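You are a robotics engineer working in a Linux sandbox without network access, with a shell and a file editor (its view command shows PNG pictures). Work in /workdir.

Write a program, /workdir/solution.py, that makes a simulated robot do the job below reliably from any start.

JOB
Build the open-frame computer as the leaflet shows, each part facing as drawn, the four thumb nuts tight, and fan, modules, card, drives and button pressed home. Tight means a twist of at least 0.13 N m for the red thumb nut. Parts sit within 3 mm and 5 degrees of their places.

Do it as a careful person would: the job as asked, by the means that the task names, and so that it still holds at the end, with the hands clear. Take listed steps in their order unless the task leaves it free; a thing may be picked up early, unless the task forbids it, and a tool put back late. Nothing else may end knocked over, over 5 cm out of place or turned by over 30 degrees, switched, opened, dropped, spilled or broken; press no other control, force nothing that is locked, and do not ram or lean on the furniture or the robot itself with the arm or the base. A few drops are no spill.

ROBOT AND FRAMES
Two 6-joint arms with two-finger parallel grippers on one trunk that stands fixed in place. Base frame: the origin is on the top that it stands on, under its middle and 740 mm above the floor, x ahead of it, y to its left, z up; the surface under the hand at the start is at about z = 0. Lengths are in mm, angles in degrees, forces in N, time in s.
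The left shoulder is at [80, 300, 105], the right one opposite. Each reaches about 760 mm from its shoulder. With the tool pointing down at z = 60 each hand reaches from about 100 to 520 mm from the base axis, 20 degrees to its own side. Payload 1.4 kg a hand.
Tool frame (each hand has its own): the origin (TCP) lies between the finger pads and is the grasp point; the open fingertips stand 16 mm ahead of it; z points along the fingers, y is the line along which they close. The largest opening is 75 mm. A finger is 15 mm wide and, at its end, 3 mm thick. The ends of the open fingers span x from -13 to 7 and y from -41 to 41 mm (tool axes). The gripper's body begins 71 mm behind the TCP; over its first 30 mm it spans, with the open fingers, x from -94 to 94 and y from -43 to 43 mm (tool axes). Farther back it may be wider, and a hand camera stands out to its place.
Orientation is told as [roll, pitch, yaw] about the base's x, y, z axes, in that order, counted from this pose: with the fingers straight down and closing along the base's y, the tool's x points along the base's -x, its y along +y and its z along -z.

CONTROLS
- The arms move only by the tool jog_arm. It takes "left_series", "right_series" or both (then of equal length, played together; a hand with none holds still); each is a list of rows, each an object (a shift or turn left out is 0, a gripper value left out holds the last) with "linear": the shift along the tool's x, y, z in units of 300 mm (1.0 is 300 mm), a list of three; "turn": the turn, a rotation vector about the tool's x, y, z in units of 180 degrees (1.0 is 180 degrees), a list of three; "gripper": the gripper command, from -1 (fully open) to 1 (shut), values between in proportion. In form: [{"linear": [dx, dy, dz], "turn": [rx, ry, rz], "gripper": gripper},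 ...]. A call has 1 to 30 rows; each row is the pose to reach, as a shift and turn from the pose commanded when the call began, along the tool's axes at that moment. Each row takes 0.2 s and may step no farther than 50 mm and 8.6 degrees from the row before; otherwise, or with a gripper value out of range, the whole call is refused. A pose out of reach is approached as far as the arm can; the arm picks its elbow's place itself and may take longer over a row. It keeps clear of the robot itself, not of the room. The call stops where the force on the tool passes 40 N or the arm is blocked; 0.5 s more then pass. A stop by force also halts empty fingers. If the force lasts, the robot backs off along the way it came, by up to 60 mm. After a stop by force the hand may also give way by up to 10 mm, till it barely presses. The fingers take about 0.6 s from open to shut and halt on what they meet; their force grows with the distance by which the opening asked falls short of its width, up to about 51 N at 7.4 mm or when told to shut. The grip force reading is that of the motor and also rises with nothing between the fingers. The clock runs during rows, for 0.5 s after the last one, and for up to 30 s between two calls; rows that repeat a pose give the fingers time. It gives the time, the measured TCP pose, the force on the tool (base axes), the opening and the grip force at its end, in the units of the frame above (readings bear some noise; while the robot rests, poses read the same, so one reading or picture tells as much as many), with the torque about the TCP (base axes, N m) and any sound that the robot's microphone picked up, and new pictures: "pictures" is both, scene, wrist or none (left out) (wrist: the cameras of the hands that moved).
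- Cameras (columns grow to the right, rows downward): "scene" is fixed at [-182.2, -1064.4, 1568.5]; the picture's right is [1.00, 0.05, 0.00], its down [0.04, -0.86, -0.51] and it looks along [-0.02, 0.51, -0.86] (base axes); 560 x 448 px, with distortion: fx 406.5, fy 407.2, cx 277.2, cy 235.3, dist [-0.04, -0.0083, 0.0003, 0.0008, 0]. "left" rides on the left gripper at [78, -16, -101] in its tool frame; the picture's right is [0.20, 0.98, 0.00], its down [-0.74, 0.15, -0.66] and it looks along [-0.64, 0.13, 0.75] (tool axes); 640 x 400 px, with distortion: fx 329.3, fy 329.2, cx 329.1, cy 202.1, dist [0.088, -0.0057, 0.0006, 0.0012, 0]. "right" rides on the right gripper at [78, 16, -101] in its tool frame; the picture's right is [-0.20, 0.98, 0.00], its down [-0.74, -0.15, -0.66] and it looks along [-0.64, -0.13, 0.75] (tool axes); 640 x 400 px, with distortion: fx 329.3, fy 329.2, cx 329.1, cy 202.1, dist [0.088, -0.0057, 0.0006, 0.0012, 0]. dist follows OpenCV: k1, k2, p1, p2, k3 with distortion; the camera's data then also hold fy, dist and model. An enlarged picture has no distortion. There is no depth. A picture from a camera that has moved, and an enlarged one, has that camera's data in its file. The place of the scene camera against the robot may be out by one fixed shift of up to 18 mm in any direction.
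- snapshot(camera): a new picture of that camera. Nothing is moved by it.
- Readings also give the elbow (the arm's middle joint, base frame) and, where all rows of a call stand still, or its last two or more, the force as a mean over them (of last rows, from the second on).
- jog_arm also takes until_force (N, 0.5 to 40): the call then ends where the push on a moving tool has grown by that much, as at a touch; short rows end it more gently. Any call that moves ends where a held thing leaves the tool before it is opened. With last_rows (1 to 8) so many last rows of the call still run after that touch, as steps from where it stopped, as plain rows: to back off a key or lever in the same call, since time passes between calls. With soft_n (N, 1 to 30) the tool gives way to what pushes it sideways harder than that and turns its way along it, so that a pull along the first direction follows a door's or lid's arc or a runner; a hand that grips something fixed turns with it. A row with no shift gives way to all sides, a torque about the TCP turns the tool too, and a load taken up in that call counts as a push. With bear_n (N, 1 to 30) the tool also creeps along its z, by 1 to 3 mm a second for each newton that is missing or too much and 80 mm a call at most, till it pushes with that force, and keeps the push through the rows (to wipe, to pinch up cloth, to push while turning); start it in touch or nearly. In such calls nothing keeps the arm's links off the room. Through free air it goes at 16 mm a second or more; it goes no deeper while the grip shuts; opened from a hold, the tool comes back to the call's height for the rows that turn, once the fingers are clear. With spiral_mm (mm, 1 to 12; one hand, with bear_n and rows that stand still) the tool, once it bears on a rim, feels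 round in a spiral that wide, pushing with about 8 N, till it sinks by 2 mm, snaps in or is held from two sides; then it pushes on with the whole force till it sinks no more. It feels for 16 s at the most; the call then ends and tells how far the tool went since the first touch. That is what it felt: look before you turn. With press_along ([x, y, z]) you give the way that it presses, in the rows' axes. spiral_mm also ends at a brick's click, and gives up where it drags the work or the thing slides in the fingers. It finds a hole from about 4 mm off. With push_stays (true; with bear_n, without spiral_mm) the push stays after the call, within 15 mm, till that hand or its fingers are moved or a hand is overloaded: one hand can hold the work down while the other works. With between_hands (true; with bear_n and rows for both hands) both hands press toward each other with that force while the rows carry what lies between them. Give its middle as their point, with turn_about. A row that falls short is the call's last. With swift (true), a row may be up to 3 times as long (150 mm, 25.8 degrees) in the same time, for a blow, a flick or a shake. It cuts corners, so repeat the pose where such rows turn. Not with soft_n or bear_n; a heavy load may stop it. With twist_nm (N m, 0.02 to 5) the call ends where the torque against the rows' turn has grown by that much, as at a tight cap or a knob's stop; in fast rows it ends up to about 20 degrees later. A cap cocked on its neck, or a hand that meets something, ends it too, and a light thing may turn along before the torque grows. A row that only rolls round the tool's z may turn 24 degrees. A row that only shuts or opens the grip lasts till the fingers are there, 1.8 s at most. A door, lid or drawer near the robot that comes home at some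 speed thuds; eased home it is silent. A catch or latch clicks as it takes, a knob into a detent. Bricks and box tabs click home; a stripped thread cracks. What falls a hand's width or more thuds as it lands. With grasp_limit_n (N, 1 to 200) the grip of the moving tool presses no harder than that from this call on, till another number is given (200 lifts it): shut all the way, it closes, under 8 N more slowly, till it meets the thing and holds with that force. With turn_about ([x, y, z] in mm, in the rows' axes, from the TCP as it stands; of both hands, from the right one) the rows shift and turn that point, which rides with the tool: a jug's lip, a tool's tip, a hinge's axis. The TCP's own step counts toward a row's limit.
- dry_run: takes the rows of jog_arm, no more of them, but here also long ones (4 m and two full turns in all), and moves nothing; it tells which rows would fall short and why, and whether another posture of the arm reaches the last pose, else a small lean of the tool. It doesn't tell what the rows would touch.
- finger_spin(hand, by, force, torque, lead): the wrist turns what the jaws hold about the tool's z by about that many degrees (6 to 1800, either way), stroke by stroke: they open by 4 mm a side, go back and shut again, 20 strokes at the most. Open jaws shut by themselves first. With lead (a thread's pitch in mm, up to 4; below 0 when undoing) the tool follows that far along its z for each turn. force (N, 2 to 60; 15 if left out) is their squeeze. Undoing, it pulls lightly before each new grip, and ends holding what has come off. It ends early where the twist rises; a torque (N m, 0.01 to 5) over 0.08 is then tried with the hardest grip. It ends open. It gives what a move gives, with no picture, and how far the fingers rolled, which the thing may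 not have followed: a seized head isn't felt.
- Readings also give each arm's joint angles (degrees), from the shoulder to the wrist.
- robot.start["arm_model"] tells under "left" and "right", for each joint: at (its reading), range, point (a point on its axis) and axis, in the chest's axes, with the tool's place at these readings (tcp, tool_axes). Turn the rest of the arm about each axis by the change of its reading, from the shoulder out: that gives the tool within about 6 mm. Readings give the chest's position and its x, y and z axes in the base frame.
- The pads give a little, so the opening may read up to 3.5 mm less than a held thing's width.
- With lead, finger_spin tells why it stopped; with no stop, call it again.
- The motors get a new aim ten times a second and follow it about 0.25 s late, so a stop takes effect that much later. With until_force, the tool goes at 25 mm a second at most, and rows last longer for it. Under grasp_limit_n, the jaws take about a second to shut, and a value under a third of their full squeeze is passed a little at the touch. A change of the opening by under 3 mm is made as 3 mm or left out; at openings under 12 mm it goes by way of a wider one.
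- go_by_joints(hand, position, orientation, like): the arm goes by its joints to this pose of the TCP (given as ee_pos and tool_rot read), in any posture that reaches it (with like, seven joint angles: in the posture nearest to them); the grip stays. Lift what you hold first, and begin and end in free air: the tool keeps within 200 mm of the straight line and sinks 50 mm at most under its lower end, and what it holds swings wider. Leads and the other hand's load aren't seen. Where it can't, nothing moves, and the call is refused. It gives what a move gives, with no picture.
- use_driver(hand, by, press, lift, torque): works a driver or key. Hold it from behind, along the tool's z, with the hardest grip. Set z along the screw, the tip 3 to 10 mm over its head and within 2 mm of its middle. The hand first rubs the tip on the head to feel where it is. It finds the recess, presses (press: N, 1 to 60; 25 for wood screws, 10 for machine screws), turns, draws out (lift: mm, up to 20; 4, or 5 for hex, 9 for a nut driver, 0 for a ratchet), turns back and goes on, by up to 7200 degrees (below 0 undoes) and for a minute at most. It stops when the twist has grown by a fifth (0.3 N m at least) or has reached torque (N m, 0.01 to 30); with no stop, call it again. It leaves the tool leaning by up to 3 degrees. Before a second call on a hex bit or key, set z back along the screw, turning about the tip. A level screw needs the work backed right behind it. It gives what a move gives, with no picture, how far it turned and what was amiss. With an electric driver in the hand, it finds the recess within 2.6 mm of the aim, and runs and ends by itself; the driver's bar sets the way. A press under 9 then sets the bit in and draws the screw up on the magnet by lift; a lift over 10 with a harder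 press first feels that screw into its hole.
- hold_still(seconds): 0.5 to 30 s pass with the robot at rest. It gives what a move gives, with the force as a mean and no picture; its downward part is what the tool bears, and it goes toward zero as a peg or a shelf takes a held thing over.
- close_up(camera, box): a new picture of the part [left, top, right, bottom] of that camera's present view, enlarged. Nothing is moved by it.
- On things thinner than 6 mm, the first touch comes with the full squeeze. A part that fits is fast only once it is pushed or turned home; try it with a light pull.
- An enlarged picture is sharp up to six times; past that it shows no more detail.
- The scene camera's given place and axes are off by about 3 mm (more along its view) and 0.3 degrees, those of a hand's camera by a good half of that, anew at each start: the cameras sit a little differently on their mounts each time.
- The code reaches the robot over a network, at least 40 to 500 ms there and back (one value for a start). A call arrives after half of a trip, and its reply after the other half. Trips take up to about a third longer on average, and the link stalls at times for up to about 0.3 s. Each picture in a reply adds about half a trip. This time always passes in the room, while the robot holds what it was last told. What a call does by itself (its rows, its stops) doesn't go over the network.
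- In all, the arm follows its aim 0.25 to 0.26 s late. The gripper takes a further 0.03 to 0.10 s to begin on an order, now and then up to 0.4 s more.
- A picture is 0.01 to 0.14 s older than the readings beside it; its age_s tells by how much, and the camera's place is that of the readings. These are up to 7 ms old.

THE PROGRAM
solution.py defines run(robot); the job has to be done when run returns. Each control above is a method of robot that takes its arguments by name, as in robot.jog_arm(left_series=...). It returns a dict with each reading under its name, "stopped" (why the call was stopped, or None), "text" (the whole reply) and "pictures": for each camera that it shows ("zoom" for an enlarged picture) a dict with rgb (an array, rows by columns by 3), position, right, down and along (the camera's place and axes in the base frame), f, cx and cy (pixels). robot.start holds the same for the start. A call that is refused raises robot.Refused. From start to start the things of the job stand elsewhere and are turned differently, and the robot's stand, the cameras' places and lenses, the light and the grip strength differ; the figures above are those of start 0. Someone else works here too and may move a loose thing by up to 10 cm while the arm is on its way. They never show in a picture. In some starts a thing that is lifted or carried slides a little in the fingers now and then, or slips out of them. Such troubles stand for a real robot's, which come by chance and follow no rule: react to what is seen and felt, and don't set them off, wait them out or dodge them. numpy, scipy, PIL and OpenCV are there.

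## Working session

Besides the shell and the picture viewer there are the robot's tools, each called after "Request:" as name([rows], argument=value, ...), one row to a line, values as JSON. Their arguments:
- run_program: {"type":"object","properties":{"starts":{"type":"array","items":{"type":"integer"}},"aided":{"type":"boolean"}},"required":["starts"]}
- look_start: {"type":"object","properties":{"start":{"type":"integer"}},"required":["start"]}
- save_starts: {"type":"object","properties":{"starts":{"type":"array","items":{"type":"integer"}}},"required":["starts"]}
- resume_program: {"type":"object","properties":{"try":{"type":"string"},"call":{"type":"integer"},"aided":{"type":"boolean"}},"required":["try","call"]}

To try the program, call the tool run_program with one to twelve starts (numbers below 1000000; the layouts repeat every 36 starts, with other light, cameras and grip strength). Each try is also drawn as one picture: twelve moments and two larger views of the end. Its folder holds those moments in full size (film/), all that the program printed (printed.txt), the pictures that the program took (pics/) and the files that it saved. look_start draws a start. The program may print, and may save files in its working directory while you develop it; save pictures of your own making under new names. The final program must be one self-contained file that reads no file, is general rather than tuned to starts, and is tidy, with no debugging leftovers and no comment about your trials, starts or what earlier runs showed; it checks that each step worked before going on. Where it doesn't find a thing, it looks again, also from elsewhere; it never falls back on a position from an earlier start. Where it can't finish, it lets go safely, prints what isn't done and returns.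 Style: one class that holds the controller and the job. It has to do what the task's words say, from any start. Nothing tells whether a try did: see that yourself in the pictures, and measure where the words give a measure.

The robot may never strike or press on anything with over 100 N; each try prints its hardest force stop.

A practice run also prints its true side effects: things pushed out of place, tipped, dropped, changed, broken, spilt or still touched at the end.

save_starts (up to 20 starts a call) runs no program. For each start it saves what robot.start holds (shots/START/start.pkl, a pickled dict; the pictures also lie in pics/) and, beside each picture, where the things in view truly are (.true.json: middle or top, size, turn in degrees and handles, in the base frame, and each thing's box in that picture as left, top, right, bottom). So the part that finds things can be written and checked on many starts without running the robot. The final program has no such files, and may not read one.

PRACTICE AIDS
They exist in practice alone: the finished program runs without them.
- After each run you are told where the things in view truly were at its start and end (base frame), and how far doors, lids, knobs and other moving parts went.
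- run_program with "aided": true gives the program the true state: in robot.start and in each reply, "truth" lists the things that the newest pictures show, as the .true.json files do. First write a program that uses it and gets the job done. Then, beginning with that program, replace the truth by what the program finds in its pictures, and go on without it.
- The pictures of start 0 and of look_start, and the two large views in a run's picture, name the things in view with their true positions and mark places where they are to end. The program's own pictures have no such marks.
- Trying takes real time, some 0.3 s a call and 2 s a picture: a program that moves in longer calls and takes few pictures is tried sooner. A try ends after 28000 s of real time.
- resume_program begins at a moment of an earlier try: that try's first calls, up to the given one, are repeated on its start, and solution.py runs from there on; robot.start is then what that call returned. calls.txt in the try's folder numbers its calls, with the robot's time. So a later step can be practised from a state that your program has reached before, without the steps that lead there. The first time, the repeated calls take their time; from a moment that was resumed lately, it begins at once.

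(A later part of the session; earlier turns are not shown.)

```bash
cd /workdir && cat src/e_ctrl.py src/f_find.py
```

```text
OFFSET, GIVE, SAG, BASE, TOOL, DRIFT = (slice(k, k + 6) for k in range(0, 36, 6))
DRIFT_COV = spread(.45, .13)
RESTING = spread([25, 25, .3], [.15, .15, 10])


class Builder:
    """The controller and the job."""

    def __init__(self, robot):
        self.robot, self.reply = robot, robot.start
        self.rng = np.random.default_rng(0)
        self.cov = np.zeros((0, 0))
        self.things, self.snapped = [], False
        self.arms = [self.make_arm('left', 1), self.make_arm('right', -1)]

    # ------------------------------------------------------------ readings and estimates

    def make_arm(self, name, side):
        arm = Record(name=name, side=side, home=at(60, 300 * side, 105), errors=np.zeros(36), stickiness=np.ones((2, 6)),
                     held=None, grip=None, shut=False, parked=False, synced=False, width=OPEN)
        arm.errors[GIVE] = [-.38, -.07, -.06, -.13, -.15, -.16]
        cov = np.diag(np.r_[1.5, 2, 2.5, 3, 2.5, 4, .06, .03, .03, .05, .04, .04, .01, .3, .5, .8, .5, 1, np.zeros(18)] ** 2)
        cov[BASE, BASE], cov[TOOL, TOOL], cov[DRIFT, DRIFT] = spread([8, 6, 4], [.6, 1, .4]), spread(.8, .3), DRIFT_COV
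        arm.states = self.add_states(cov)
        arm.drift = slice(arm.states.stop - 6, arm.states.stop)
        reading = self.reading(arm)
        arm.read = arm.cmd = posture(arm.home, reading)
        arm.lens = self.reply['pictures'][name]
        arm.mount = arm.told_mount = inv(reading) @ camera_pose(arm.lens)
        return arm

    def add_states(self, cov):
        n = len(self.cov)
        self.cov = np.pad(self.cov, (0, len(cov)))
        self.cov[n:, n:] = cov
        return slice(n, n + len(cov))

    def add_thing(self, kind, T, cov):
        thing = Record(kind=kind, shape=SHAPES[kind], T=T, holder=None, placed=kind == 'frame',
                       states=self.add_states(cov))
        self.things.append(thing)
        return thing

    def restart(self, thing, T, cov, holder=None):
        """Gives a thing a new pose, in the room or in a hand, and forgets what was known of it."""
        self.cov[thing.states] = self.cov[:, thing.states] = 0
        self.cov[thing.states, thing.states] = cov
        thing.T, thing.holder = T, holder

    def all_of(self, kind):
        return [thing for thing in self.things if thing.kind == kind]

    def reading(self, arm):
        return at(*self.reply[arm.name + '_ee_pos'], *self.reply[arm.name + '_tool_rot'][::-1]) @ DOWN

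    def call(self, control, **arguments):
        self.reply = getattr(self.robot, control)(**arguments)
        self.snapped |= 'snap' in str(self.reply.get('heard'))
        for arm in self.arms:
            arm.width = self.reply[arm.name + '_gripper_width']
            self.note_reading(arm, self.reading(arm))
            if arm.name + '_series' in arguments and (self.reply['stopped'] or 'out of reach' in self.reply['text']):
                arm.cmd, arm.synced = arm.read, False
                self.cov[arm.drift, arm.drift] += 2 * DRIFT_COV
        return self.reply

    def note_reading(self, arm, reading):
        """The part of an arm's error that no parameter explains is forgotten as the arm moves on."""
        read = posture(arm.home, reading)
        keep = np.exp(-np.abs(read - arm.read).sum() / 40)
        self.cov[arm.drift] *= keep
        self.cov[:, arm.drift] *= keep
        self.cov[arm.drift, arm.drift] += (1 - keep ** 2) * DRIFT_COV
        arm.errors[DRIFT] *= keep
        arm.read = read

    def lever(self, arm, q):
        """How hard the hand's weight pulls on each joint."""
        frames = chain(arm.home, q)
        return jacobian(frames, pose(p=apply(frames[6], (-35, 0, -110))))[2] / DEG / 300

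    def joints(self, arm):
        x = arm.errors
        return arm.read + x[OFFSET] + x[GIVE] * (arm.cmd - arm.read) + x[SAG] * self.lever(arm, arm.read)

    def frames(self, arm, q):
        frames = chain(nudge(arm.home, arm.errors[BASE]), q)
        frames[..., 6, :, :] = frames[..., 6, :, :] @ nudge(EYE, arm.errors[TOOL] + arm.errors[DRIFT])
        return frames

    def tool(self, arm):
        return self.frames(arm, self.joints(arm))[6]

    def solve(self, arm, tool):
        return posture(nudge(arm.home, arm.errors[BASE]), tool @ inv(nudge(EYE, arm.errors[TOOL] + arm.errors[DRIFT])))

    def where(self, thing):
        return thing.T if thing.holder is None else self.tool(thing.holder) @ thing.T

    def sensitivity(self, arm, T):
        """How a frame that rides on the arm's tool depends on all the states."""
        H = np.zeros((6, len(self.cov)))
        if arm is not None:
            frames = self.frames(arm, self.joints(arm))
            J, tool = jacobian(frames, T), adjoint(inv(T) @ frames[6])
            H[:, arm.states] = np.c_[J, J * (arm.cmd - arm.read), J * self.lever(arm, arm.read),
                                     adjoint(inv(T) @ arm.home), tool, tool]
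        return H

    def correct(self, H, info, pull):
        """The Kalman update for a measurement given by its information matrix and vector."""
        gain = self.cov @ H.T @ inv(np.eye(len(H)) + info @ H @ self.cov @ H.T)
        change = gain @ pull
        self.cov -= gain @ info @ H @ self.cov
        self.cov = (self.cov + self.cov.T) / 2
        for arm in self.arms:
            arm.errors += change[arm.states]
        for thing in self.things:
            thing.T = nudge(thing.T, change[thing.states])

    # ------------------------------------------------------------ looking

    def take(self, arm, point=None, size=60.):
        """A picture from the arm's camera; with a point, an enlarged one that is so many mm wide there."""
        if point is None:
            picture = self.robot.snapshot(camera=arm.name)['pictures'][arm.name]
        else:
            wide, X = arm.lens, apply(inv(self.tool(arm) @ arm.mount), point)
            whole = np.array(wide['rgb'].shape[1::-1])
            half = whole / 2 * np.clip(wide['f'] * size / max(X[2], 1) / whole[0], 1 / 6, 1)
            slope = X[:2] / max(X[2], 1)
            middle = np.clip(wide['f'] * slope * (1 + wide['dist'][0] * slope @ slope) + [wide['cx'], wide['cy']],
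                             half, whole - half)
            picture = self.robot.close_up(camera=arm.name, box=np.r_[middle - half, middle + half].tolist())['pictures']['zoom']
        self.note_reading(arm, camera_pose(picture) @ inv(arm.told_mount))
        view = make_view(picture)
        view.arm, view.grippers = arm, [gripper_shape(each.width) for each in self.arms]
        view.up = (self.tool(arm) @ arm.mount)[2, :3]
        return view

    def scene(self, view, without=None):
        """All that is known, in the frame of the view's camera."""
        seen = inv(self.tool(view.arm) @ view.arm.mount)
        return ([(gripper, seen @ self.tool(arm)) for gripper, arm in zip(view.grippers, self.arms)]
                + [(thing.shape, seen @ self.where(thing)) for thing in self.things if thing is not without])

    def jump(self, thing):
        """The covariance of a sudden shift that the thing may have made."""
        if thing.holder is None:
            return spread([3, 3, 2], [3, 3, 5]) * min(1, 60 / thing.shape.radius)
        A = adjoint(inv(thing.T) @ at(z=PAD))
        return A @ spread([3, .3, 3], [1, 6, 1.5]) @ A.T

    def measure(self, view, thing, wary=False):
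        """Fits a thing to a view, and learns from it if the fit is good. If wary, it allows for a sudden shift.
        Returns the fit, or None if too little shows."""
        arm, W = view.arm, self.where(thing)
        H = self.sensitivity(thing.holder, W) - self.sensitivity(arm, W)
        H[:, thing.states] += np.eye(6)
        cov = H @ self.cov @ H.T + spread(.2, .1)
        prior, others = inv(self.tool(arm) @ arm.mount) @ W, self.scene(view, thing)
        found = fit(view, thing.shape, prior, cov, others, self.rng)
        if found is None or found.count < 20:
            return None
        if wary and found.score < .65:
            jump = self.jump(thing)
            shifted = fit(view, thing.shape, prior, cov + jump, others, self.rng)
            if shifted is not None and shifted.good and shifted.score > found.score + .08:
                self.cov[thing.states, thing.states] += jump
                found, cov = shifted, cov + jump
        if found.good:
            eye = apply(inv(found.M), (0, 0, 0))
            ray = np.r_[eye * (norm(eye) * .2 / view.f + .25) / thing.shape.radius, 0, 0, 0]
            soften = inv(np.eye(6) + found.info @ (spread(.1, 7 / thing.shape.radius) + np.outer(ray, ray)))
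            self.correct(H, soften @ found.info, soften @ found.pull)
        return found

    def look(self, arm, things, point=None, size=60., subject=None):
        """Measures things in a new picture. Returns whether the subject, which may have shifted, was made out."""
        view, seen = self.take(arm, point, size), False
        for thing in things:
            found = self.measure(view, thing, thing is subject)
            seen |= thing is subject and found is not None and found.good
        return seen

    def calibrate_mount(self, arm):
        """Finds where the camera sits from the outline of the open fingers."""
        view = self.take(arm, apply(self.tool(arm), (0, 0, -4)), 115)
        found = fit(view, gripper_shape(arm.width, 1.), inv(arm.mount), spread(2, .1), [], self.rng)
        if found is not None and found.score > .4:
            arm.mount = inv(found.M)
        return found is not None and found.score > .4

    # ------------------------------------------------------------ room to move

    def slack(self, arm, q):
        """Degrees left to the nearest joint limit."""
        both = np.stack([q, q - arm.errors[OFFSET]])
        return np.nan_to_num(np.minimum(both - LOW, HIGH - both).min((0, -1)), nan=-99)

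    def balls(self, arm, q, width, load=None):
        """Balls that fill the arm, its hand and a load (shape, pose in the hand) for each posture, their radii, and
        the gap that the robot itself sees between that hand and its upper arm."""
        q, hand = np.reshape(q, (-1, 6)), hand_balls(width, arm.side)
        if load is not None:
            hand = np.r_[hand, np.insert(apply(load[1], load[0].hull), 3, 0, 1)]
        frames, told = self.frames(arm, q), chain(EYE, q - arm.errors[OFFSET])
        links = np.stack([(frames[:, link] @ np.r_[p, 1.])[:, :3] for link, p, _ in ARM_BALLS], 1)
        X = apply(inv(told[:, 1]) @ told[:, 6], hand[:, :3])
        own = (norm(X - np.clip(X, 0, [0, 0, 264])) - hand[:, 3]).min(1) - 49
        return np.concatenate([links, apply(frames[:, 6], hand[:, :3])], 1), np.r_[[r for _, _, r in ARM_BALLS], hand[:, 3]], own

    def obstacles(self, arm, moved=(), other=None, parked=False):
        """Boxes round all that the arm must not touch. moved: pairs of a thing and another pose for it, or None;
        other: another posture and opening for the other arm."""
        poses, halves = [[at(z=-50), at(-20, 0, 400)]], [[(2000, 2000, 50), (55, 55, 400)]]
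        for each in self.arms:
            poses.append([each.home @ at(z=-70), each.home @ at(z=-100)])
            halves.append([(38, 38, 35), (38, 102, 12)])
        for thing in self.things:
            T = next((T for one, T in moved if one is thing), None if thing.holder is arm else self.where(thing))
            if T is not None:
                poses.append(T @ thing.shape.box_poses)
                halves.append(thing.shape.box_halves)
        partner = self.partner(arm)
        centres, radii, _ = self.balls(partner, *(other or ((self.parking(partner), 0) if parked else
                                                           (self.joints(partner), partner.width))))
        back = inv(np.concatenate(poses))
        return Record(turns=back[:, :3, :3].transpose(0, 2, 1), shifts=back[:, :3, 3], halves=np.concatenate(halves),
                      centres=centres[0], radii=radii)

    def partner(self, arm):
        return self.arms[arm is self.arms[0]]

    def clearance(self, arm, q, width, room, load=None, wary=False):
        """The narrowest gap between the arm and the obstacles, up to 30 mm, for each posture. If wary, the thick
        parts of the arm count as thicker still."""
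        centres, radii, own = self.balls(arm, q, width, load)
        radii, n = radii + wary * np.clip(.5 * radii - .7, 0, 8), len(ARM_BALLS)
        return np.minimum(2 * own, [min(gap(room, points[2:n], radii[2:n]), gap(room, points[n:], radii[n:])) for points in centres])

    def load(self, arm):
        return None if arm.held is None else (arm.held.shape, arm.held.T)

    def route(self, arm, goal, width):
        """Postures that lead to the goal with room to spare, or None."""
        start, room, load = self.joints(arm), self.obstacles(arm), self.load(arm)
        ends = self.frames(arm, np.array([start, goal]))[:, 6, :3, 3]
        tight = self.clearance(arm, [start, goal], width, room, load)

        def free(a, b, margin):
            q = np.linspace(a, b, int(np.abs((b - a) * [8, 8, 6, 4.5, 3.5, 2]).sum() / 14) + 2)
            away = cdist(self.frames(arm, q)[:, 6, :3, 3], ends)
            need = np.minimum((np.minimum(tight * .7, tight - 1.5) + .25 * away).min(1), margin)
            order = self.rng.permutation(len(q))
            return all((self.clearance(arm, q[k], width, room, load) >= need[k]).all()
                       for k in np.array_split(order, len(q) // 6 + 1))

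        def raised(q):
            T = self.frames(arm, q)[6]
            lifted = self.solve(arm, at(z=self.rng.uniform(20, 110)) @ T)
            if self.rng.random() < .5 or self.slack(arm, lifted) < 2:
                lifted = q + self.rng.uniform([-8, -35, -20, -30, -8, -15], [8, 0, 25, 10, 8, 15]) * self.rng.uniform(.2, 1.3)
            return np.clip(lifted, LOW + 8, HIGH - 8)

        for margin in (22, 14, 8):
            if free(start, goal, margin):
                return [goal]
            trees = [[[start]], [[goal]]]
            for attempt in range(70):
                grow, far = trees[attempt % 2], trees[1 - attempt % 2]
                branch = grow[self.rng.integers(len(grow)) if attempt > 12 else 0]
                q = raised(branch[-1] + (far[0][0] - branch[-1]) * self.rng.choice([0, 0, .5 * self.rng.random()]))
                if free(branch[-1], q, margin):
                    grow.append(branch + [q])
                    for twig in sorted(far, key=lambda twig: norm(twig[-1] - q))[:3]:
                        if free(q, twig[-1], margin):
                            path = grow[-1] + twig[::-1]
                            return (path[::-1] if attempt % 2 else path)[1:]
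        return None

    # ------------------------------------------------------------ moving

    def drive(self, arm, commands, **options):
        """Sends joint commands as rows. Returns whether all of them ran."""
        arm.parked, dense, last = False, [], arm.cmd
        for q in commands:
            step = between(*chain(arm.home, [last, q])[:, 6])
            rows = max(norm(step[:3]) / 45, norm(step[3:]) / DEG / 7.5) / (3 if options.get('swift') else 1)
            dense += list(np.linspace(last, q, int(rows) + 2)[1:])
            last = q
        for k in range(0, len(dense), 30):
            origin = chain(arm.home, arm.cmd)[6]
            steps = [between(origin, T) for T in chain(arm.home, dense[k:k + 30])[:, 6]]
            rows = [dict(linear=(s[:3] / 300).tolist(), turn=(s[3:] / np.pi).tolist()) for s in steps]
            arm.cmd = dense[k:k + 30][-1]
            if self.call('jog_arm', **{arm.name + '_series': rows}, **options)['stopped']:
                return False
        return True

    def sync(self, arm):
        """Makes the commanded pose known again; only in free air."""
        T = chain(arm.home, arm.cmd)[6]
        angles = Rotation.from_matrix((T @ DOWN)[:3, :3]).as_euler('xyz', degrees=True)
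        self.call('go_by_joints', hand=arm.name, position=T[:3, 3].tolist(), orientation=angles.tolist())
        arm.synced = True

    def set_fingers(self, arm, width, **options):
        value = float(np.clip(1 - 2 * width / OPEN, -1, 1))
        self.call('jog_arm', **{arm.name + '_series': [dict(gripper=value)]}, **options)

    def friction(self, arm, q):
        """How far the command leads each joint when it moves down (first row) and up."""
        return (FRICTION + FRICTION_BY_LOAD * np.abs(self.lever(arm, q))) * arm.stickiness

    def burden(self, arm, q):
        """How far the command leads each joint to bear what is held."""
        if arm.held is None:
            return 0
        centre = apply(self.frames(arm, q)[6] @ arm.held.T, arm.held.shape.middle)
        return -PARTS[arm.held.kind].weight * self.thrust(arm, q, centre)

    def thrust(self, arm, q, point):
        """How far the command leads each joint for a newton of downward push at a point of the room."""
        return -jacobian(self.frames(arm, q), pose(p=point))[2] / DEG / STIFFNESS

    def command(self, arm, q, direction, extra=0.):
        """The command that drags each joint up (1) or down (-1) to this posture, or lets it rest there (0)."""
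        x, friction = arm.errors, self.friction(arm, q)
        lead = friction.mean(0) + direction * (np.ptp(friction, axis=0) / 2 + extra) + self.burden(arm, q)
        return np.clip(q - x[OFFSET] - x[SAG] * self.lever(arm, q) + (1 - x[GIVE]) * lead, LOW, HIGH)

    def follow(self, arm, postures, speed=28., rest=2):
        """Goes through postures at up to so many mm a row, slowly at both ends."""
        knots = np.array([self.joints(arm)] + list(postures))
        fine = np.concatenate([np.linspace(a, b, 12, endpoint=False) for a, b in zip(knots, knots[1:])] + [knots[-1:]])
        tools = chain(arm.home, fine)[:, 6]
        strides = np.maximum(norm(np.diff(tools[:, :3, 3], axis=0)), 3.5 * norm(np.diff(tools[:, :3, :3], axis=0).reshape(-1, 9)) / DEG)
        along, marks = np.r_[0, np.cumsum(strides + 1e-6)], [0.]
        while marks[-1] < along[-1]:
            marks.append(marks[-1] + min(speed, 6 + .7 * marks[-1], 2.5 + .4 * (along[-1] - marks[-1])))
        path = np.stack([np.interp(marks[1:], along, column) for column in fine.T], 1)
        q, direction, commands = knots[0], np.zeros(6), []
        for goal in path:
            going = np.abs(goal - q) > .08
            q, direction = np.where(going, goal, q), np.where(going, np.sign(goal - q), direction)
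            commands.append(self.command(arm, q, direction))
        return self.drive(arm, commands + commands[-1:] * rest + [self.command(arm, q, 0)] * (rest > 0))

    def slide(self, arm, goal, speed=8., rest=2):
        """Takes the tool straight to a pose."""
        T = self.tool(arm)
        step = between(T, goal)
        q = self.solve(arm, np.array([nudge(T, step * u) for u in np.linspace(0, 1, int(norm(step[:3]) / 8) + 2)[1:]]))
        q = q[np.cumprod(self.slack(arm, q) > -3) > 0]
        return len(q) > 0 and self.follow(arm, q, speed, rest)

    def travel(self, arm, goal, width=None):
        """Takes the arm to a posture by a free way."""
        self.sync(arm)
        path = self.route(arm, goal, max(arm.width, width or 0))
        return path is not None and self.follow(arm, path)

    def settle(self, arm, T, goal, allowed, dip=False, tries=6):
        """Small moves of the surest joints till the frame T on the tool is at the goal, to within what is allowed
        along and about its axes (mm, degrees); with dip, till a dip would take it there. Returns the moves made."""
        allowed, extra = np.array(allowed) * [1, 1, 1, DEG, DEG, DEG], np.zeros(6)
        subsets = np.array(list(itertools.product((0, 1), repeat=6)))
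        for attempt in range(tries):
            q = self.joints(arm)
            frames = self.frames(arm, q)
            error, J = between(frames[6] @ T, goal) / allowed, jacobian(frames, frames[6] @ T) / allowed[:, None]
            if dip:
                error, J = error - J[:, 1] * error[2] / J[2, 1], J - np.outer(J[:, 1], J[2] / J[2, 1])
            J = J * subsets[:, None]
            moves = np.linalg.solve(J.transpose(0, 2, 1) @ J + .1 * np.eye(6), (error @ J)[..., None])
            costs = (((J @ moves)[..., 0] - error) ** 2).sum(1) + ((J * SCATTER) ** 2).sum((1, 2)) * .4
            if np.abs(error).max() < 1 or costs.argmin() == 0:
                return attempt
            move = moves[costs.argmin(), :, 0]
            direction = np.sign(move) * (np.abs(move) > .02)
            if not self.drive(arm, [self.command(arm, q + move, direction, extra)] * 3 + [self.command(arm, q + move, 0)]):
                break
            extra = np.clip(extra + .5 * direction * (q + move - self.joints(arm)), -.2, .6)
        return tries

    def dip(self, arm, T, depth):
        """Lowers the frame T on the tool by the shoulder alone, which keeps it from straying."""
        q, shoulder = self.joints(arm), np.eye(6)[1]
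        frames = self.frames(arm, q)
        angle = -depth / jacobian(frames, frames[6] @ T)[2, 1]
        steps = np.r_[np.linspace(0, angle, int(abs(depth) / 2.5) + 2), angle]
        return self.drive(arm, [self.command(arm, q + step * shoulder, shoulder * np.sign(angle)) for step in steps])

    def insight(self, arm, tool, thing):
        """The information about a held thing that a close view would give with the arm's tool at this pose."""
        camera, holder = tool @ arm.mount, thing.holder
        M = inv(camera) @ self.where(thing)
        f = np.clip(320 * M[2, 3] / (thing.shape.radius + 15), 330, 1950)
        view = Record(f=f, centre=[320, 200] - f * M[:2, 3] / max(M[2, 3], 1), up=camera[2, :3],
                      valid=np.pad(np.ones((400, 640), bool), 1))
        others = [(gripper_shape(arm.width), tool), (gripper_shape(holder.width), self.tool(holder))]
        others += [(one.shape, one.T) for one in self.things if one.placed]
        e = visible_edges(view, thing.shape, M, [(model, inv(camera) @ T) for model, T in others], 100)
        return weighted_slopes(view, e, e.weight / 2) @ e.J

    def watch(self, arm, point, thing, allowed):
        """Puts the arm's camera where it best sees what the other arm holds over a point, if it can."""
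        other, room = self.partner(arm), self.obstacles(arm, [(thing, None)])
        bearing = np.arctan2(*(point - arm.home[:3, 3])[1::-1]) / DEG
        q = self.rng.uniform([bearing - 60, -50, -40, -70, -60, -100], [bearing + 60, 50, 60, 75, 60, 100], (12000, 6))
        tools = self.frames(arm, q)[:, 6]
        cameras = tools @ arm.mount
        distance = norm(point - cameras[:, :3, 3])
        sight = (point - cameras[:, :3, 3]) / distance[:, None]
        seen, first = np.einsum('ni,nij->nj', sight, cameras[:, :3, :3]), point - (self.tool(other) @ other.mount)[:3, 3]
        usable = ((self.slack(arm, q) > 6) & (np.abs(seen[:, 0]) < .5) & (seen[:, 2] > 0)
                  & (seen[:, 1] > -.42) & (seen[:, 1] < .6 * np.abs(seen[:, 0]) - .25)
                  & (sight[:, 2] < -.22) & (norm(tools[:, :2, 3] - point[:2]) > 170) & (tools[:, 2, 3] > 70))
        costs = distance / 150 + sight[:, 2] ** 2 + norm(q - self.joints(arm)) / 300
        aslant = 3 * (sight @ first / norm(first)) ** 2 + 2 * (sight[:, :2] @ first[:2] / norm(first[:2])) ** 2
        known, options = self.insight(other, self.tool(other), thing) + inv(spread(3, 3)), []
        for k in sorted(np.flatnonzero(usable), key=lambda k: costs[k] + aslant[k]):
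            if len(options) < 16 and self.clearance(arm, q[k], arm.width, room)[0] > 28:
                line = point - sight[k] * np.geomspace(7, distance[k], 50)[:, None]
                hidden = np.clip(3 - gap(room, line, .08 * norm(line - point)), 0, 8)
                doubt = np.sqrt(np.diag(inv(known + self.insight(arm, tools[k], thing))) / np.diag(allowed))
                options.append((costs[k] + aslant[k] / 3 + hidden / 2 + 2 * norm(doubt), k))
        return any(self.travel(arm, q[k]) for _, k in sorted(options)[:2])

    def parking(self, arm):
        return np.array([45. * arm.side, -14, 0, 80, 0, 0])

    def park(self, arm):
        if not arm.parked:
            arm.parked = self.travel(arm, self.parking(arm))
        if arm.held is None and arm.width > 3:
            self.set_fingers(arm, 0)

    # ------------------------------------------------------------ finding the parts

    def survey(self, arm, roll):
        """Sweeps the camera over the arm's half of the table."""
        swings = np.arange(-100, 101, 28.5) * arm.side * np.sign(roll)
        for swing in swings:
            T = arm.home @ at(yaw=swing) @ at(285 - 45 * (abs(swing) > 60), 0, 75, 0, -16) @ at(yaw=roll * arm.side) @ DOWN
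            if self.travel(arm, self.solve(arm, T)):
                self.discover(self.take(arm))

    def begin(self):
        for arm in self.arms:
            self.sync(arm)
            self.calibrate_mount(arm)
            self.slide(arm, at(-50, 0, 45) @ self.tool(arm), 15)
            self.set_fingers(arm, 0)
            self.park(arm)
        for arm in self.arms:
            for roll in (-85, 85):
                self.survey(arm, roll)
            self.park(arm)
```

```bash
cd /workdir && cat src/g_plan.py src/h_hand.py src/i_nuts.py
```

```text
    # ------------------------------------------------------------ choosing grips and ways

    def reach_cost(self, arm, tools, lift):
        """How hard it is to reach tool poses, back off from them and lift from them."""
        stops = np.stack([tools, tools @ at(z=-BACK), at(z=lift) @ tools])
        slack = self.slack(arm, self.solve(arm, stops)).min(0)
        return np.where(slack > 2.5, 3 * np.exp(-np.maximum(slack, 0) / 7), np.inf)

    def crowding(self, arm, tool, width, room):
        """What it costs to work this close to other things."""
        q = self.solve(arm, np.array([tool, tool @ at(z=-BACK / 2), tool @ at(z=-BACK)]))
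        least = self.clearance(arm, q, width, room, wary=True).min()
        if least > 0:
            return 3 * np.exp(-least / 2)
        return 3 - least if least > -8 and self.clearance(arm, q, width, room).min() > 0 else np.inf

    def opening(self, thing, width, putting=False):
        return np.minimum(width + 2 * (3.5 if putting else PARTS[thing.kind].play), OPEN)

    def all_grips(self, thing):
        """The grips on a thing, the one with which it is held as it has come to be."""
        tools = PARTS[thing.kind].grips.copy()
        if thing.holder is not None:
            tools[thing.holder.grip] = inv(thing.T)
        return tools

    def station(self, thing, T, putting):
        """The costs of taking a thing from T, or putting it there, for each arm (rows) and grip, and a function that
        tells for one of them what crowding adds and which way round the thing is best put."""
        part, rooms = PARTS[thing.kind], [self.obstacles(arm, [(thing, T)], parked=True) for arm in self.arms]
        tools = T @ (part.turns if putting else EYE[None]) @ self.all_grips(thing)[:, None]
        costs = np.array([self.reach_cost(arm, tools, part.mouth + 18 if putting else part.rise + 5) for arm in self.arms])
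        costs += (part.costs / 2 + 5 * (1 + tools[:, 0, 2, 2]))[:, None]

        @functools.cache
        def crowded(side, k):
            width = self.opening(thing, part.widths[k], putting)
            (turn,), cost = cheapest(costs[side, k], lambda turn: self.crowding(self.arms[side], at(z=2) @ tools[k, turn],
                                                                                width, rooms[side]))
            return np.inf if cost == np.inf else cost - costs[side, k].min(), part.turns[turn]

        return costs.min(2), crowded

    def outset(self, thing):
        """As station, for a thing where it is now."""
        if thing.holder is None:
            return self.station(thing, thing.T, False)
        costs = np.full((2, len(PARTS[thing.kind].grips)), np.inf)
        costs[int(thing.holder.side < 0), thing.holder.grip] = 0
        return costs, lambda side, k: (0, EYE)

    def carriage(self, taking, putting):
        """The best arm and grip for two stations, and its cost."""
        def extra(side, k):
            cost = taking[1](side, k)[0]
            return cost + putting[1](side, k)[0] if cost < np.inf else cost

        (side, k), cost = cheapest(taking[0] + putting[0], extra)
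        return Record(cost=cost, holds=[(self.arms[side], k)], spot=None)

    def relay(self, thing, taking, putting):
        """The best way to a spot on the table from which the thing can be taken on with another grip or arm."""
        part, room = PARTS[thing.kind], self.obstacles(self.arms[0], [(thing, None)], parked=True)
        spots = [at(x, y, 0, yaw) for x, y, yaw in self.rng.uniform([120, -450, 0], [450, 450, 360], (500, 3))]
        free = np.array([gap(room, T[None, :3, 3] + [0, 0, 90], np.array([60.])) > 0 and
                         gap(room, apply(at(z=31) @ T, thing.shape.hull), np.zeros(len(thing.shape.hull))) >= 30 for T in spots])
        spots = np.array(spots)[free][:200]
        tools = spots[:, None] @ self.all_grips(thing)
        there = np.stack([self.reach_cost(arm, tools, 25) + 5 * (1 + tools[..., 2, 2]) for arm in self.arms], 1)
        alike = cdist((part.turns[:, None] @ part.grips).reshape(-1, 16), part.grips.reshape(-1, 16)).argmin(1)
        first = taking[0][:, alike.reshape(len(part.turns), -1)].min(1)
        ways = {}

        def extra(s):
            ways[s] = self.carriage(taking, self.station(thing, spots[s], True))
            return ways[s].cost + self.carriage(self.station(thing, spots[s], False), putting).cost - costs[s]

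        costs = (there + first).min((1, 2)) + (there + putting[0]).min((1, 2))
        (s,), cost = cheapest(costs, extra, 8)
        return Record(cost=cost + 4, holds=ways[s].holds if cost < np.inf else [], spot=spots[s])

    def meeting(self, thing, left, right):
        """The best pose in the air at which both arms can hold a thing with these grips, and its cost."""
        part, grips, count = PARTS[thing.kind], self.all_grips(thing)[[left, right]], 5000
        poses = np.tile(EYE, (count, 1, 1))
        poses[:, :3, :3] = Rotation.random(count, self.rng).as_matrix()
        poses[:, :3, 3] = self.rng.uniform([220, -90, 190], [440, 90, 340], (count, 3)) - poses[:, :3, :3] @ thing.shape.middle
        costs = sum(self.reach_cost(arm, poses @ grip, 0) for arm, grip in zip(self.arms, grips))
        width = self.opening(thing, part.widths[left])

        def extra(k):
            q = [self.solve(arm, poses[k] @ grip) for arm, grip in zip(self.arms, grips)]
            rooms = [self.obstacles(arm, [(thing, poses[k])], other=(q[1 - side], width)) for side, arm in enumerate(self.arms)]
            return sum(self.crowding(arm, poses[k] @ grip, width, room) for arm, grip, room in zip(self.arms, grips, rooms))

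        (k,), cost = cheapest(costs, extra, 6)
        return poses[k], cost

    def passage(self, thing, taking, putting):
        """The best chain of hands and grips that pass a thing on in the air."""
        part, gaps = PARTS[thing.kind], hand_gaps(thing.kind)
        passing = np.where(gaps > 2, 4 + 5 * np.exp(-np.maximum(gaps, 0) / 12) + (part.costs + part.costs[:, None]) / 4, np.inf)
        first, last, known = taking[0].copy(), putting[0].copy(), set()
        for _ in range(300):
            layers = [first]
            for _ in range(3):
                layers.append(np.array([(passing + layers[-1][1]).min(1), (passing.T + layers[-1][0]).min(1)]))
            totals = np.array(layers[1:]) + last
            count, side, k = np.unravel_index(totals.argmin(), totals.shape)
            if totals.min() == np.inf:
                break
            holds = [(side, k)]
            for layer in layers[count::-1]:
                side, k = 1 - side, ((passing.T if side else passing)[k] + layer[1 - side]).argmin()
                holds.insert(0, (side, k))
            pairs = [(a[1], b[1]) if a[0] == 0 else (b[1], a[1]) for a, b in zip(holds, holds[1:])]
            checks = [(first, holds[0], lambda *hold: taking[1](*hold)), (last, holds[-1], lambda *hold: putting[1](*hold))]
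            checks += [(passing, pair, lambda *pair: self.meeting(thing, *pair)[::-1]) for pair in pairs]
            checks = [(costs, index, check) for costs, index, check in checks if (id(costs), index) not in known]
            if not checks:
                return Record(cost=totals.min(), holds=[(self.arms[side], k) for side, k in holds], spot=None)
            costs, index, check = checks[0]
            known.add((id(costs), index))
            extra = check(*index)[0]
            costs[index] += max(extra - 1.5, 0) if costs is passing else extra
        return Record(cost=np.inf)

    def best_way(self, things, goal):
        """Which of these things to take to the goal, and how."""
        stations = [(thing, self.outset(thing), self.station(thing, goal, True)) for thing in things]
        ways = [(self.carriage(taking, putting), thing) for thing, taking, putting in stations]
        if min(way.cost for way, _ in ways) > (9 if PARTS[things[0].kind].stands else 14):
            detour = self.relay if PARTS[things[0].kind].stands else self.passage
            ways += [(detour(*station), station[0]) for station in stations]
        return min(ways, key=lambda way: way[0].cost)

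    # ------------------------------------------------------------ taking and putting

    def by_size(self):
        return sorted((thing for thing in self.things if thing.kind != 'leaflet'), key=lambda thing: -thing.shape.radius)

    def hosts(self):
        return [thing for thing in self.things if thing.kind in ('frame', 'board') and thing.placed]

    def inspect(self, arm, thing, wider=0., beside=()):
        """Looks closely at a thing. Returns whether it was made out."""
        middle = apply(self.where(thing), thing.shape.middle)
        return self.look(arm, [*beside, thing], middle, 2 * thing.shape.radius + 30 + wider, thing)

    def withdraw(self, arm, distance):
        """Backs the hand off along its fingers, even where its commanded pose isn't known."""
        if arm.synced:
            self.slide(arm, self.tool(arm) @ at(z=-distance), 8)
        else:
            self.drive(arm, posture(arm.home, np.array([chain(arm.home, arm.cmd)[6] @ at(z=-back) for back in np.linspace(4, distance + 5, 6)])))
            arm.cmd = arm.read

    def grasp(self, arm, thing, k):
        """Shuts the fingers on a thing that rests somewhere or that the other hand holds."""
        part, giver = PARTS[thing.kind], thing.holder
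        grip, width = part.grips[k], self.opening(thing, part.widths[k], thing.placed)
        beside = self.hosts() * thing.placed

        def tool(back):
            return self.where(thing) @ grip @ at(z=-back)

        need(self.travel(arm, self.solve(arm, tool(BACK)), width), 'no way to it')
        self.set_fingers(arm, width)
        self.look(arm, self.by_size())
        need(self.inspect(arm, thing, 15, beside), 'it is not where it was seen')
        self.slide(arm, tool(20))
        self.inspect(arm, thing, 0, beside)
        self.settle(arm, EYE, tool(20), [2, 1.2, 4, 2, 2, 2])
        self.slide(arm, tool(0), 5)
        self.inspect(arm, thing, 0, beside)
        self.settle(arm, EYE, tool(0), [1, 1, 1.5, 1.5, 3, 2])
        self.set_fingers(arm, 0)
        if abs(arm.width - part.widths[k] + 1.2) > 3.5:
            self.set_fingers(arm, width)
            self.withdraw(arm, BACK)
            raise Trouble('the fingers missed it')
        pads = at(z=PAD)
        slip = between(pads, inv(self.tool(arm)) @ tool(0) @ pads) * [1, 0, 1, 0, 1, 0]
        T = nudge(pads, slip) @ inv(grip @ pads)
        A = adjoint(inv(T) @ pads)
        arm.held, arm.grip = thing, k
        self.restart(thing, T, A @ spread([1, .4, 1], [1, 2.5, 1]) @ A.T, arm)
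        if giver is not None:
            giver.held = None
            self.set_fingers(giver, width)
            self.withdraw(giver, BACK)

    def pick(self, arm, thing, k):
        self.park(self.partner(arm))
        self.grasp(arm, thing, k)
        self.slide(arm, at(z=PARTS[thing.kind].rise + 5) @ self.tool(arm), 6)
        self.inspect(arm, thing)

    def hand_over(self, thing, arm, k):
        """Passes a held thing on to this arm."""
        giver = thing.holder
        T, cost = self.meeting(thing, *(k, giver.grip)[::arm.side])
        need(cost < np.inf, 'the hands cannot meet')
        need(self.travel(giver, self.solve(giver, T @ inv(thing.T))), 'no way to the other hand')
        self.inspect(giver, thing)
        self.grasp(arm, thing, k)
        self.inspect(giver, thing)
        self.inspect(arm, thing)

    def release(self, arm):
        """Opens the fingers and backs off."""
        thing, arm.held = arm.held, None
        self.restart(thing, self.where(thing), spread(1, 1.5))
        self.set_fingers(arm, self.opening(thing, PARTS[thing.kind].widths[arm.grip], True))
        self.withdraw(arm, BACK)

    def facing(self, thing, goal):
        """The turn of the goal that suits the grip with which a thing is held."""
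        costs, crowded = self.station(thing, goal, True)
        hold = int(thing.holder.side < 0), thing.holder.grip
        need(costs[hold] < np.inf and crowded(*hold)[0] < np.inf, 'its place is out of reach with this grip')
        return crowded(*hold)[1]

    def put_down(self, thing, spot):
        arm, spot = thing.holder, spot @ self.facing(thing, spot)
        need(self.travel(arm, self.solve(arm, at(z=25) @ spot @ inv(thing.T))), 'no way to the table')
        self.look(arm, self.by_size(), subject=thing)
        self.slide(arm, at(z=6) @ spot @ inv(thing.T), 5)
        self.dip(arm, thing.T, self.where(thing)[2, 3] + 6)
        self.release(arm)
        T = thing.T
        self.restart(thing, at(T[0, 3], T[1, 3], 0, np.arctan2(T[1, 0], T[0, 0]) / DEG), spread([2, 2, .3], [.15, .15, 3]))
        self.inspect(arm, thing, 15)

    def bring(self, things, goal):
        """Takes one of these things in a grip with which it can be put at the goal."""
        for _ in range(3):
            way, thing = self.best_way(things, goal)
            self.note('way', way, thing)
            need(way.cost < np.inf, 'it is out of reach')
            self.current, things = thing, [thing]
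            if thing.holder is None:
                self.pick(way.holds[0][0], thing, way.holds[0][1])
            for arm, k in way.holds[1:]:
                self.hand_over(thing, arm, k)
            if way.spot is None:
                return thing
            self.put_down(thing, way.spot)
        raise Trouble('no grip suits its place')

    # ------------------------------------------------------------ fitting parts

    def offset(self, thing, host, seat):
        """The step from a seat, turned as suits the thing, to the thing."""
        steps = [between(self.where(host) @ seat @ turn, self.where(thing)) for turn in PARTS[thing.kind].turns]
        return min(steps, key=lambda step: abs(step[5]))

    def press(self, arm, force):
        """Pushes a held thing down with a growing force, and eases off again."""
        start = arm.cmd
        thrust = force * self.thrust(arm, self.joints(arm), self.where(arm.held)[:3, 3])
        if self.drive(arm, [np.clip(start + min(step / 6, 1) * thrust, LOW, HIGH) for step in range(1, 10)]):
            self.note('pressed', arm)
            self.drive(arm, [start] * 3)

    def insert(self, thing, host, seat):
        """Guides a held thing into its seat while both cameras look on, and pushes it home if the grip is central."""
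        arm, part, partner = thing.holder, PARTS[thing.kind], self.partner(thing.holder)
        seat, size = seat @ self.facing(thing, self.where(host) @ seat), 2 * thing.shape.radius + 30
        allowed = [.45, .45, 1, 1.8, 1.8, 1e3 if part.round else .5 / thing.shape.radius / DEG]

        def goal(height):
            return self.where(host) @ seat @ at(z=height)

        def height():
            return between(goal(0), self.where(thing))[2]

        def check(wider=0):
            point = goal(height() / 2 + part.mouth / 2)[:3, 3]
            return any([self.look(eye, self.hosts() + [thing], point, size + wider, thing) for eye in eyes])

        def align():
            self.slide(arm, goal(part.mouth + 6) @ inv(thing.T), 5)
            for _ in range(4):
                check()
                above = height() - part.mouth
                if not 3 < above < 10:
                    self.dip(arm, thing.T, above - 6)
                if not self.settle(arm, thing.T, goal(part.mouth - 1), allowed, True, 4) and 3 < above < 10:
                    break

        def lower():
            for _ in range(8):
                before = height()
                if before > part.rest + 1:
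                    self.slide(arm, goal(max(before - 12, part.rest - 3)) @ inv(thing.T), 4, 0)
                if height() > before - 2:
                    break

        self.park(partner)
        need(self.travel(arm, self.solve(arm, goal(part.mouth + 18) @ inv(thing.T))), 'no way to its place')
        eyes = [arm] + [partner] * self.watch(partner, goal(part.mouth + 5)[:3, 3], thing, spread(allowed[:3], allowed[3:]))
        for eye in eyes:
            self.look(eye, self.by_size(), subject=thing)
        need(check(30), 'it cannot be made out in the hand')
        self.snapped, self.aim = False, (thing, goal)
        central = norm(apply(inv(thing.T), (0, 0, PAD))[:2]) < 13
        for attempt in range(5):
            if not arm.synced:
                self.sync(arm)
            align()
            self.note('settled', arm)
            self.dip(arm, thing.T, height() - part.mouth + 8)
            check()
            self.note('dipped', arm)
            if height() > part.mouth - .7 and part.mouth > 3:
                continue
            lower()
            self.press(arm, part.push if central or not part.snaps else 5)
            check()
            self.note('down', arm)
            if self.snapped or height() < part.rest + 1.6:
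                self.release(arm)
                thing.placed = True
                check(20)
                self.note('released', arm)
                return
        self.slide(arm, goal(part.mouth + 18) @ inv(thing.T), 5)
        raise Trouble('it does not go in')

    def press_home(self, thing, host, seat):
        """Takes a thing that lies loose in its seat by the middle and pushes it home."""
        part, loose = PARTS[thing.kind], self.where(host) @ seat @ at(z=PARTS[thing.kind].rest)
        costs, crowded = self.station(thing, thing.T, True)
        (side, k), cost = cheapest(costs + 10 * part.costs, lambda *hold: crowded(*hold)[0])
        need(cost < np.inf, 'it cannot be pressed home')
        arm = self.arms[side]
        thing.T = thing.T @ crowded(side, k)[1]
        self.park(self.partner(arm))
        self.grasp(arm, thing, k)
        self.note('regrip', arm)
        self.dip(arm, thing.T, 3)
        self.press(arm, part.push + 3)
        self.release(arm)
        self.inspect(arm, thing, 20, self.hosts())
        self.note('home', arm)

    # ------------------------------------------------------------ turning nuts

    def stroke(self, arm, nut, seat):
        """The best way for an arm to turn a nut on its seat: its worth, and the tool poses of a stroke in the seat's frame."""
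        room, best = self.obstacles(arm, [(nut, None)], parked=True), (0, None)
        for lean in (0, 10, -10, 20, -20, 30, -30, 40, -40):
            if best[0] < LONGEST_STROKE - abs(lean):
                tools = np.array([T for T, _, _ in grips(18, range(720, 0, -6), [(0, 0, 14.5)], [lean])])
                q = self.solve(arm, seat @ tools[:60])
                free = np.minimum(self.slack(arm, q), self.slack(arm, self.solve(arm, at(z=25) @ seat @ tools[:60]))) > 4
                free[free] = self.clearance(arm, q[free], NUT_OPENING, room, wary=True) > .5
                for usable, run in itertools.groupby(range(120), lambda k: free[k % 60]):
                    run = list(run)
                    spare = max(len(run) - LONGEST_STROKE // 6, 0) // 2
                    run = run[spare:len(run) - spare]
                    if usable and 6 * len(run) - abs(lean) > best[0]:
                        best = 6 * len(run) - abs(lean), tools[run]
        return best

    def sweep(self, arm, tools, push=0., **options):
        """Takes the tool through poses, one a row, pushing down."""
        q = self.solve(arm, tools)
        directions = np.clip(np.diff(q, axis=0, prepend=[self.joints(arm)]) / .1, -1, 1)
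        commands = [self.command(arm, goal, direction) + push * self.thrust(arm, goal, T[:3, 3])
                    for goal, direction, T in zip(q, directions, tools)]
        return self.drive(arm, np.clip(commands + commands[-1:], LOW, HIGH), swift=True, **options)

    def tighten(self, nut, host, seat):
        (worth, tools), arm = max(((self.stroke(arm, nut, self.where(host) @ seat), arm) for arm in self.arms), key=lambda way: way[0][0])
        self.say('stroke', arm.name, worth, len(tools))
        hosts = self.all_of('frame') + self.all_of('board')

        def axis():
            return self.where(host) @ seat @ at(z=max(between(self.where(host) @ seat, nut.T)[2], 0))

        def check():
            self.cov[nut.states, nut.states] += spread([.1, .1, 1], .1)
            self.look(arm, hosts + [nut], axis()[:3, 3], 80, nut)
            self.say('  nut', between(self.where(host) @ seat, nut.T), [ypr(inv(self.where(host) @ seat)@T)[:4] for T in self.truth_of('nut') if norm(T[:2,3]-nut.T[:2,3])<20])

        def twist():
            self.sweep(arm, axis() @ tools[:1])
            self.set_fingers(arm, 0, grasp_limit_n=38)
            done = 1
            for done in range(2, 12 * (between(self.where(host) @ seat, nut.T)[2] < 1.7)):
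                if done >= len(tools) or not self.sweep(arm, axis() @ tools[done - 1:done], 2):
                    break
                self.say('   ', self.reply[arm.name + '_ft_torque'][2])
                if self.reply[arm.name + '_ft_torque'][2] > TIGHT:
                    return True
            self.sweep(arm, axis() @ tools[done - 1:][::-2][::-1], 2)
            nut.T = nut.T @ at(z=-PITCH * (len(tools) - 1) / 60)
            return False

        self.park(self.partner(arm))
        arm.synced = False
        for count in range(int(5400 / worth)):
            if not arm.synced:
                need(self.travel(arm, self.solve(arm, at(z=25) @ axis() @ tools[0]), NUT_OPENING), 'no way to it')
                self.set_fingers(arm, NUT_OPENING)
                check()
                self.slide(arm, axis() @ tools[0], 5)
            else:
                self.sweep(arm, axis() @ tools[::2][::-1])
            if count % 3 == 0:
                check()
            tight = twist()
            self.say('stroke', dd(between(axis() @ tools[-1], self.tool(arm))), self.reply[arm.name + '_force'], self.reply[arm.name + '_ft_torque'])
            self.set_fingers(arm, NUT_OPENING, grasp_limit_n=200)
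            if tight or not arm.synced:
                check()
                self.withdraw(arm, 25)
            if tight:
                break
```

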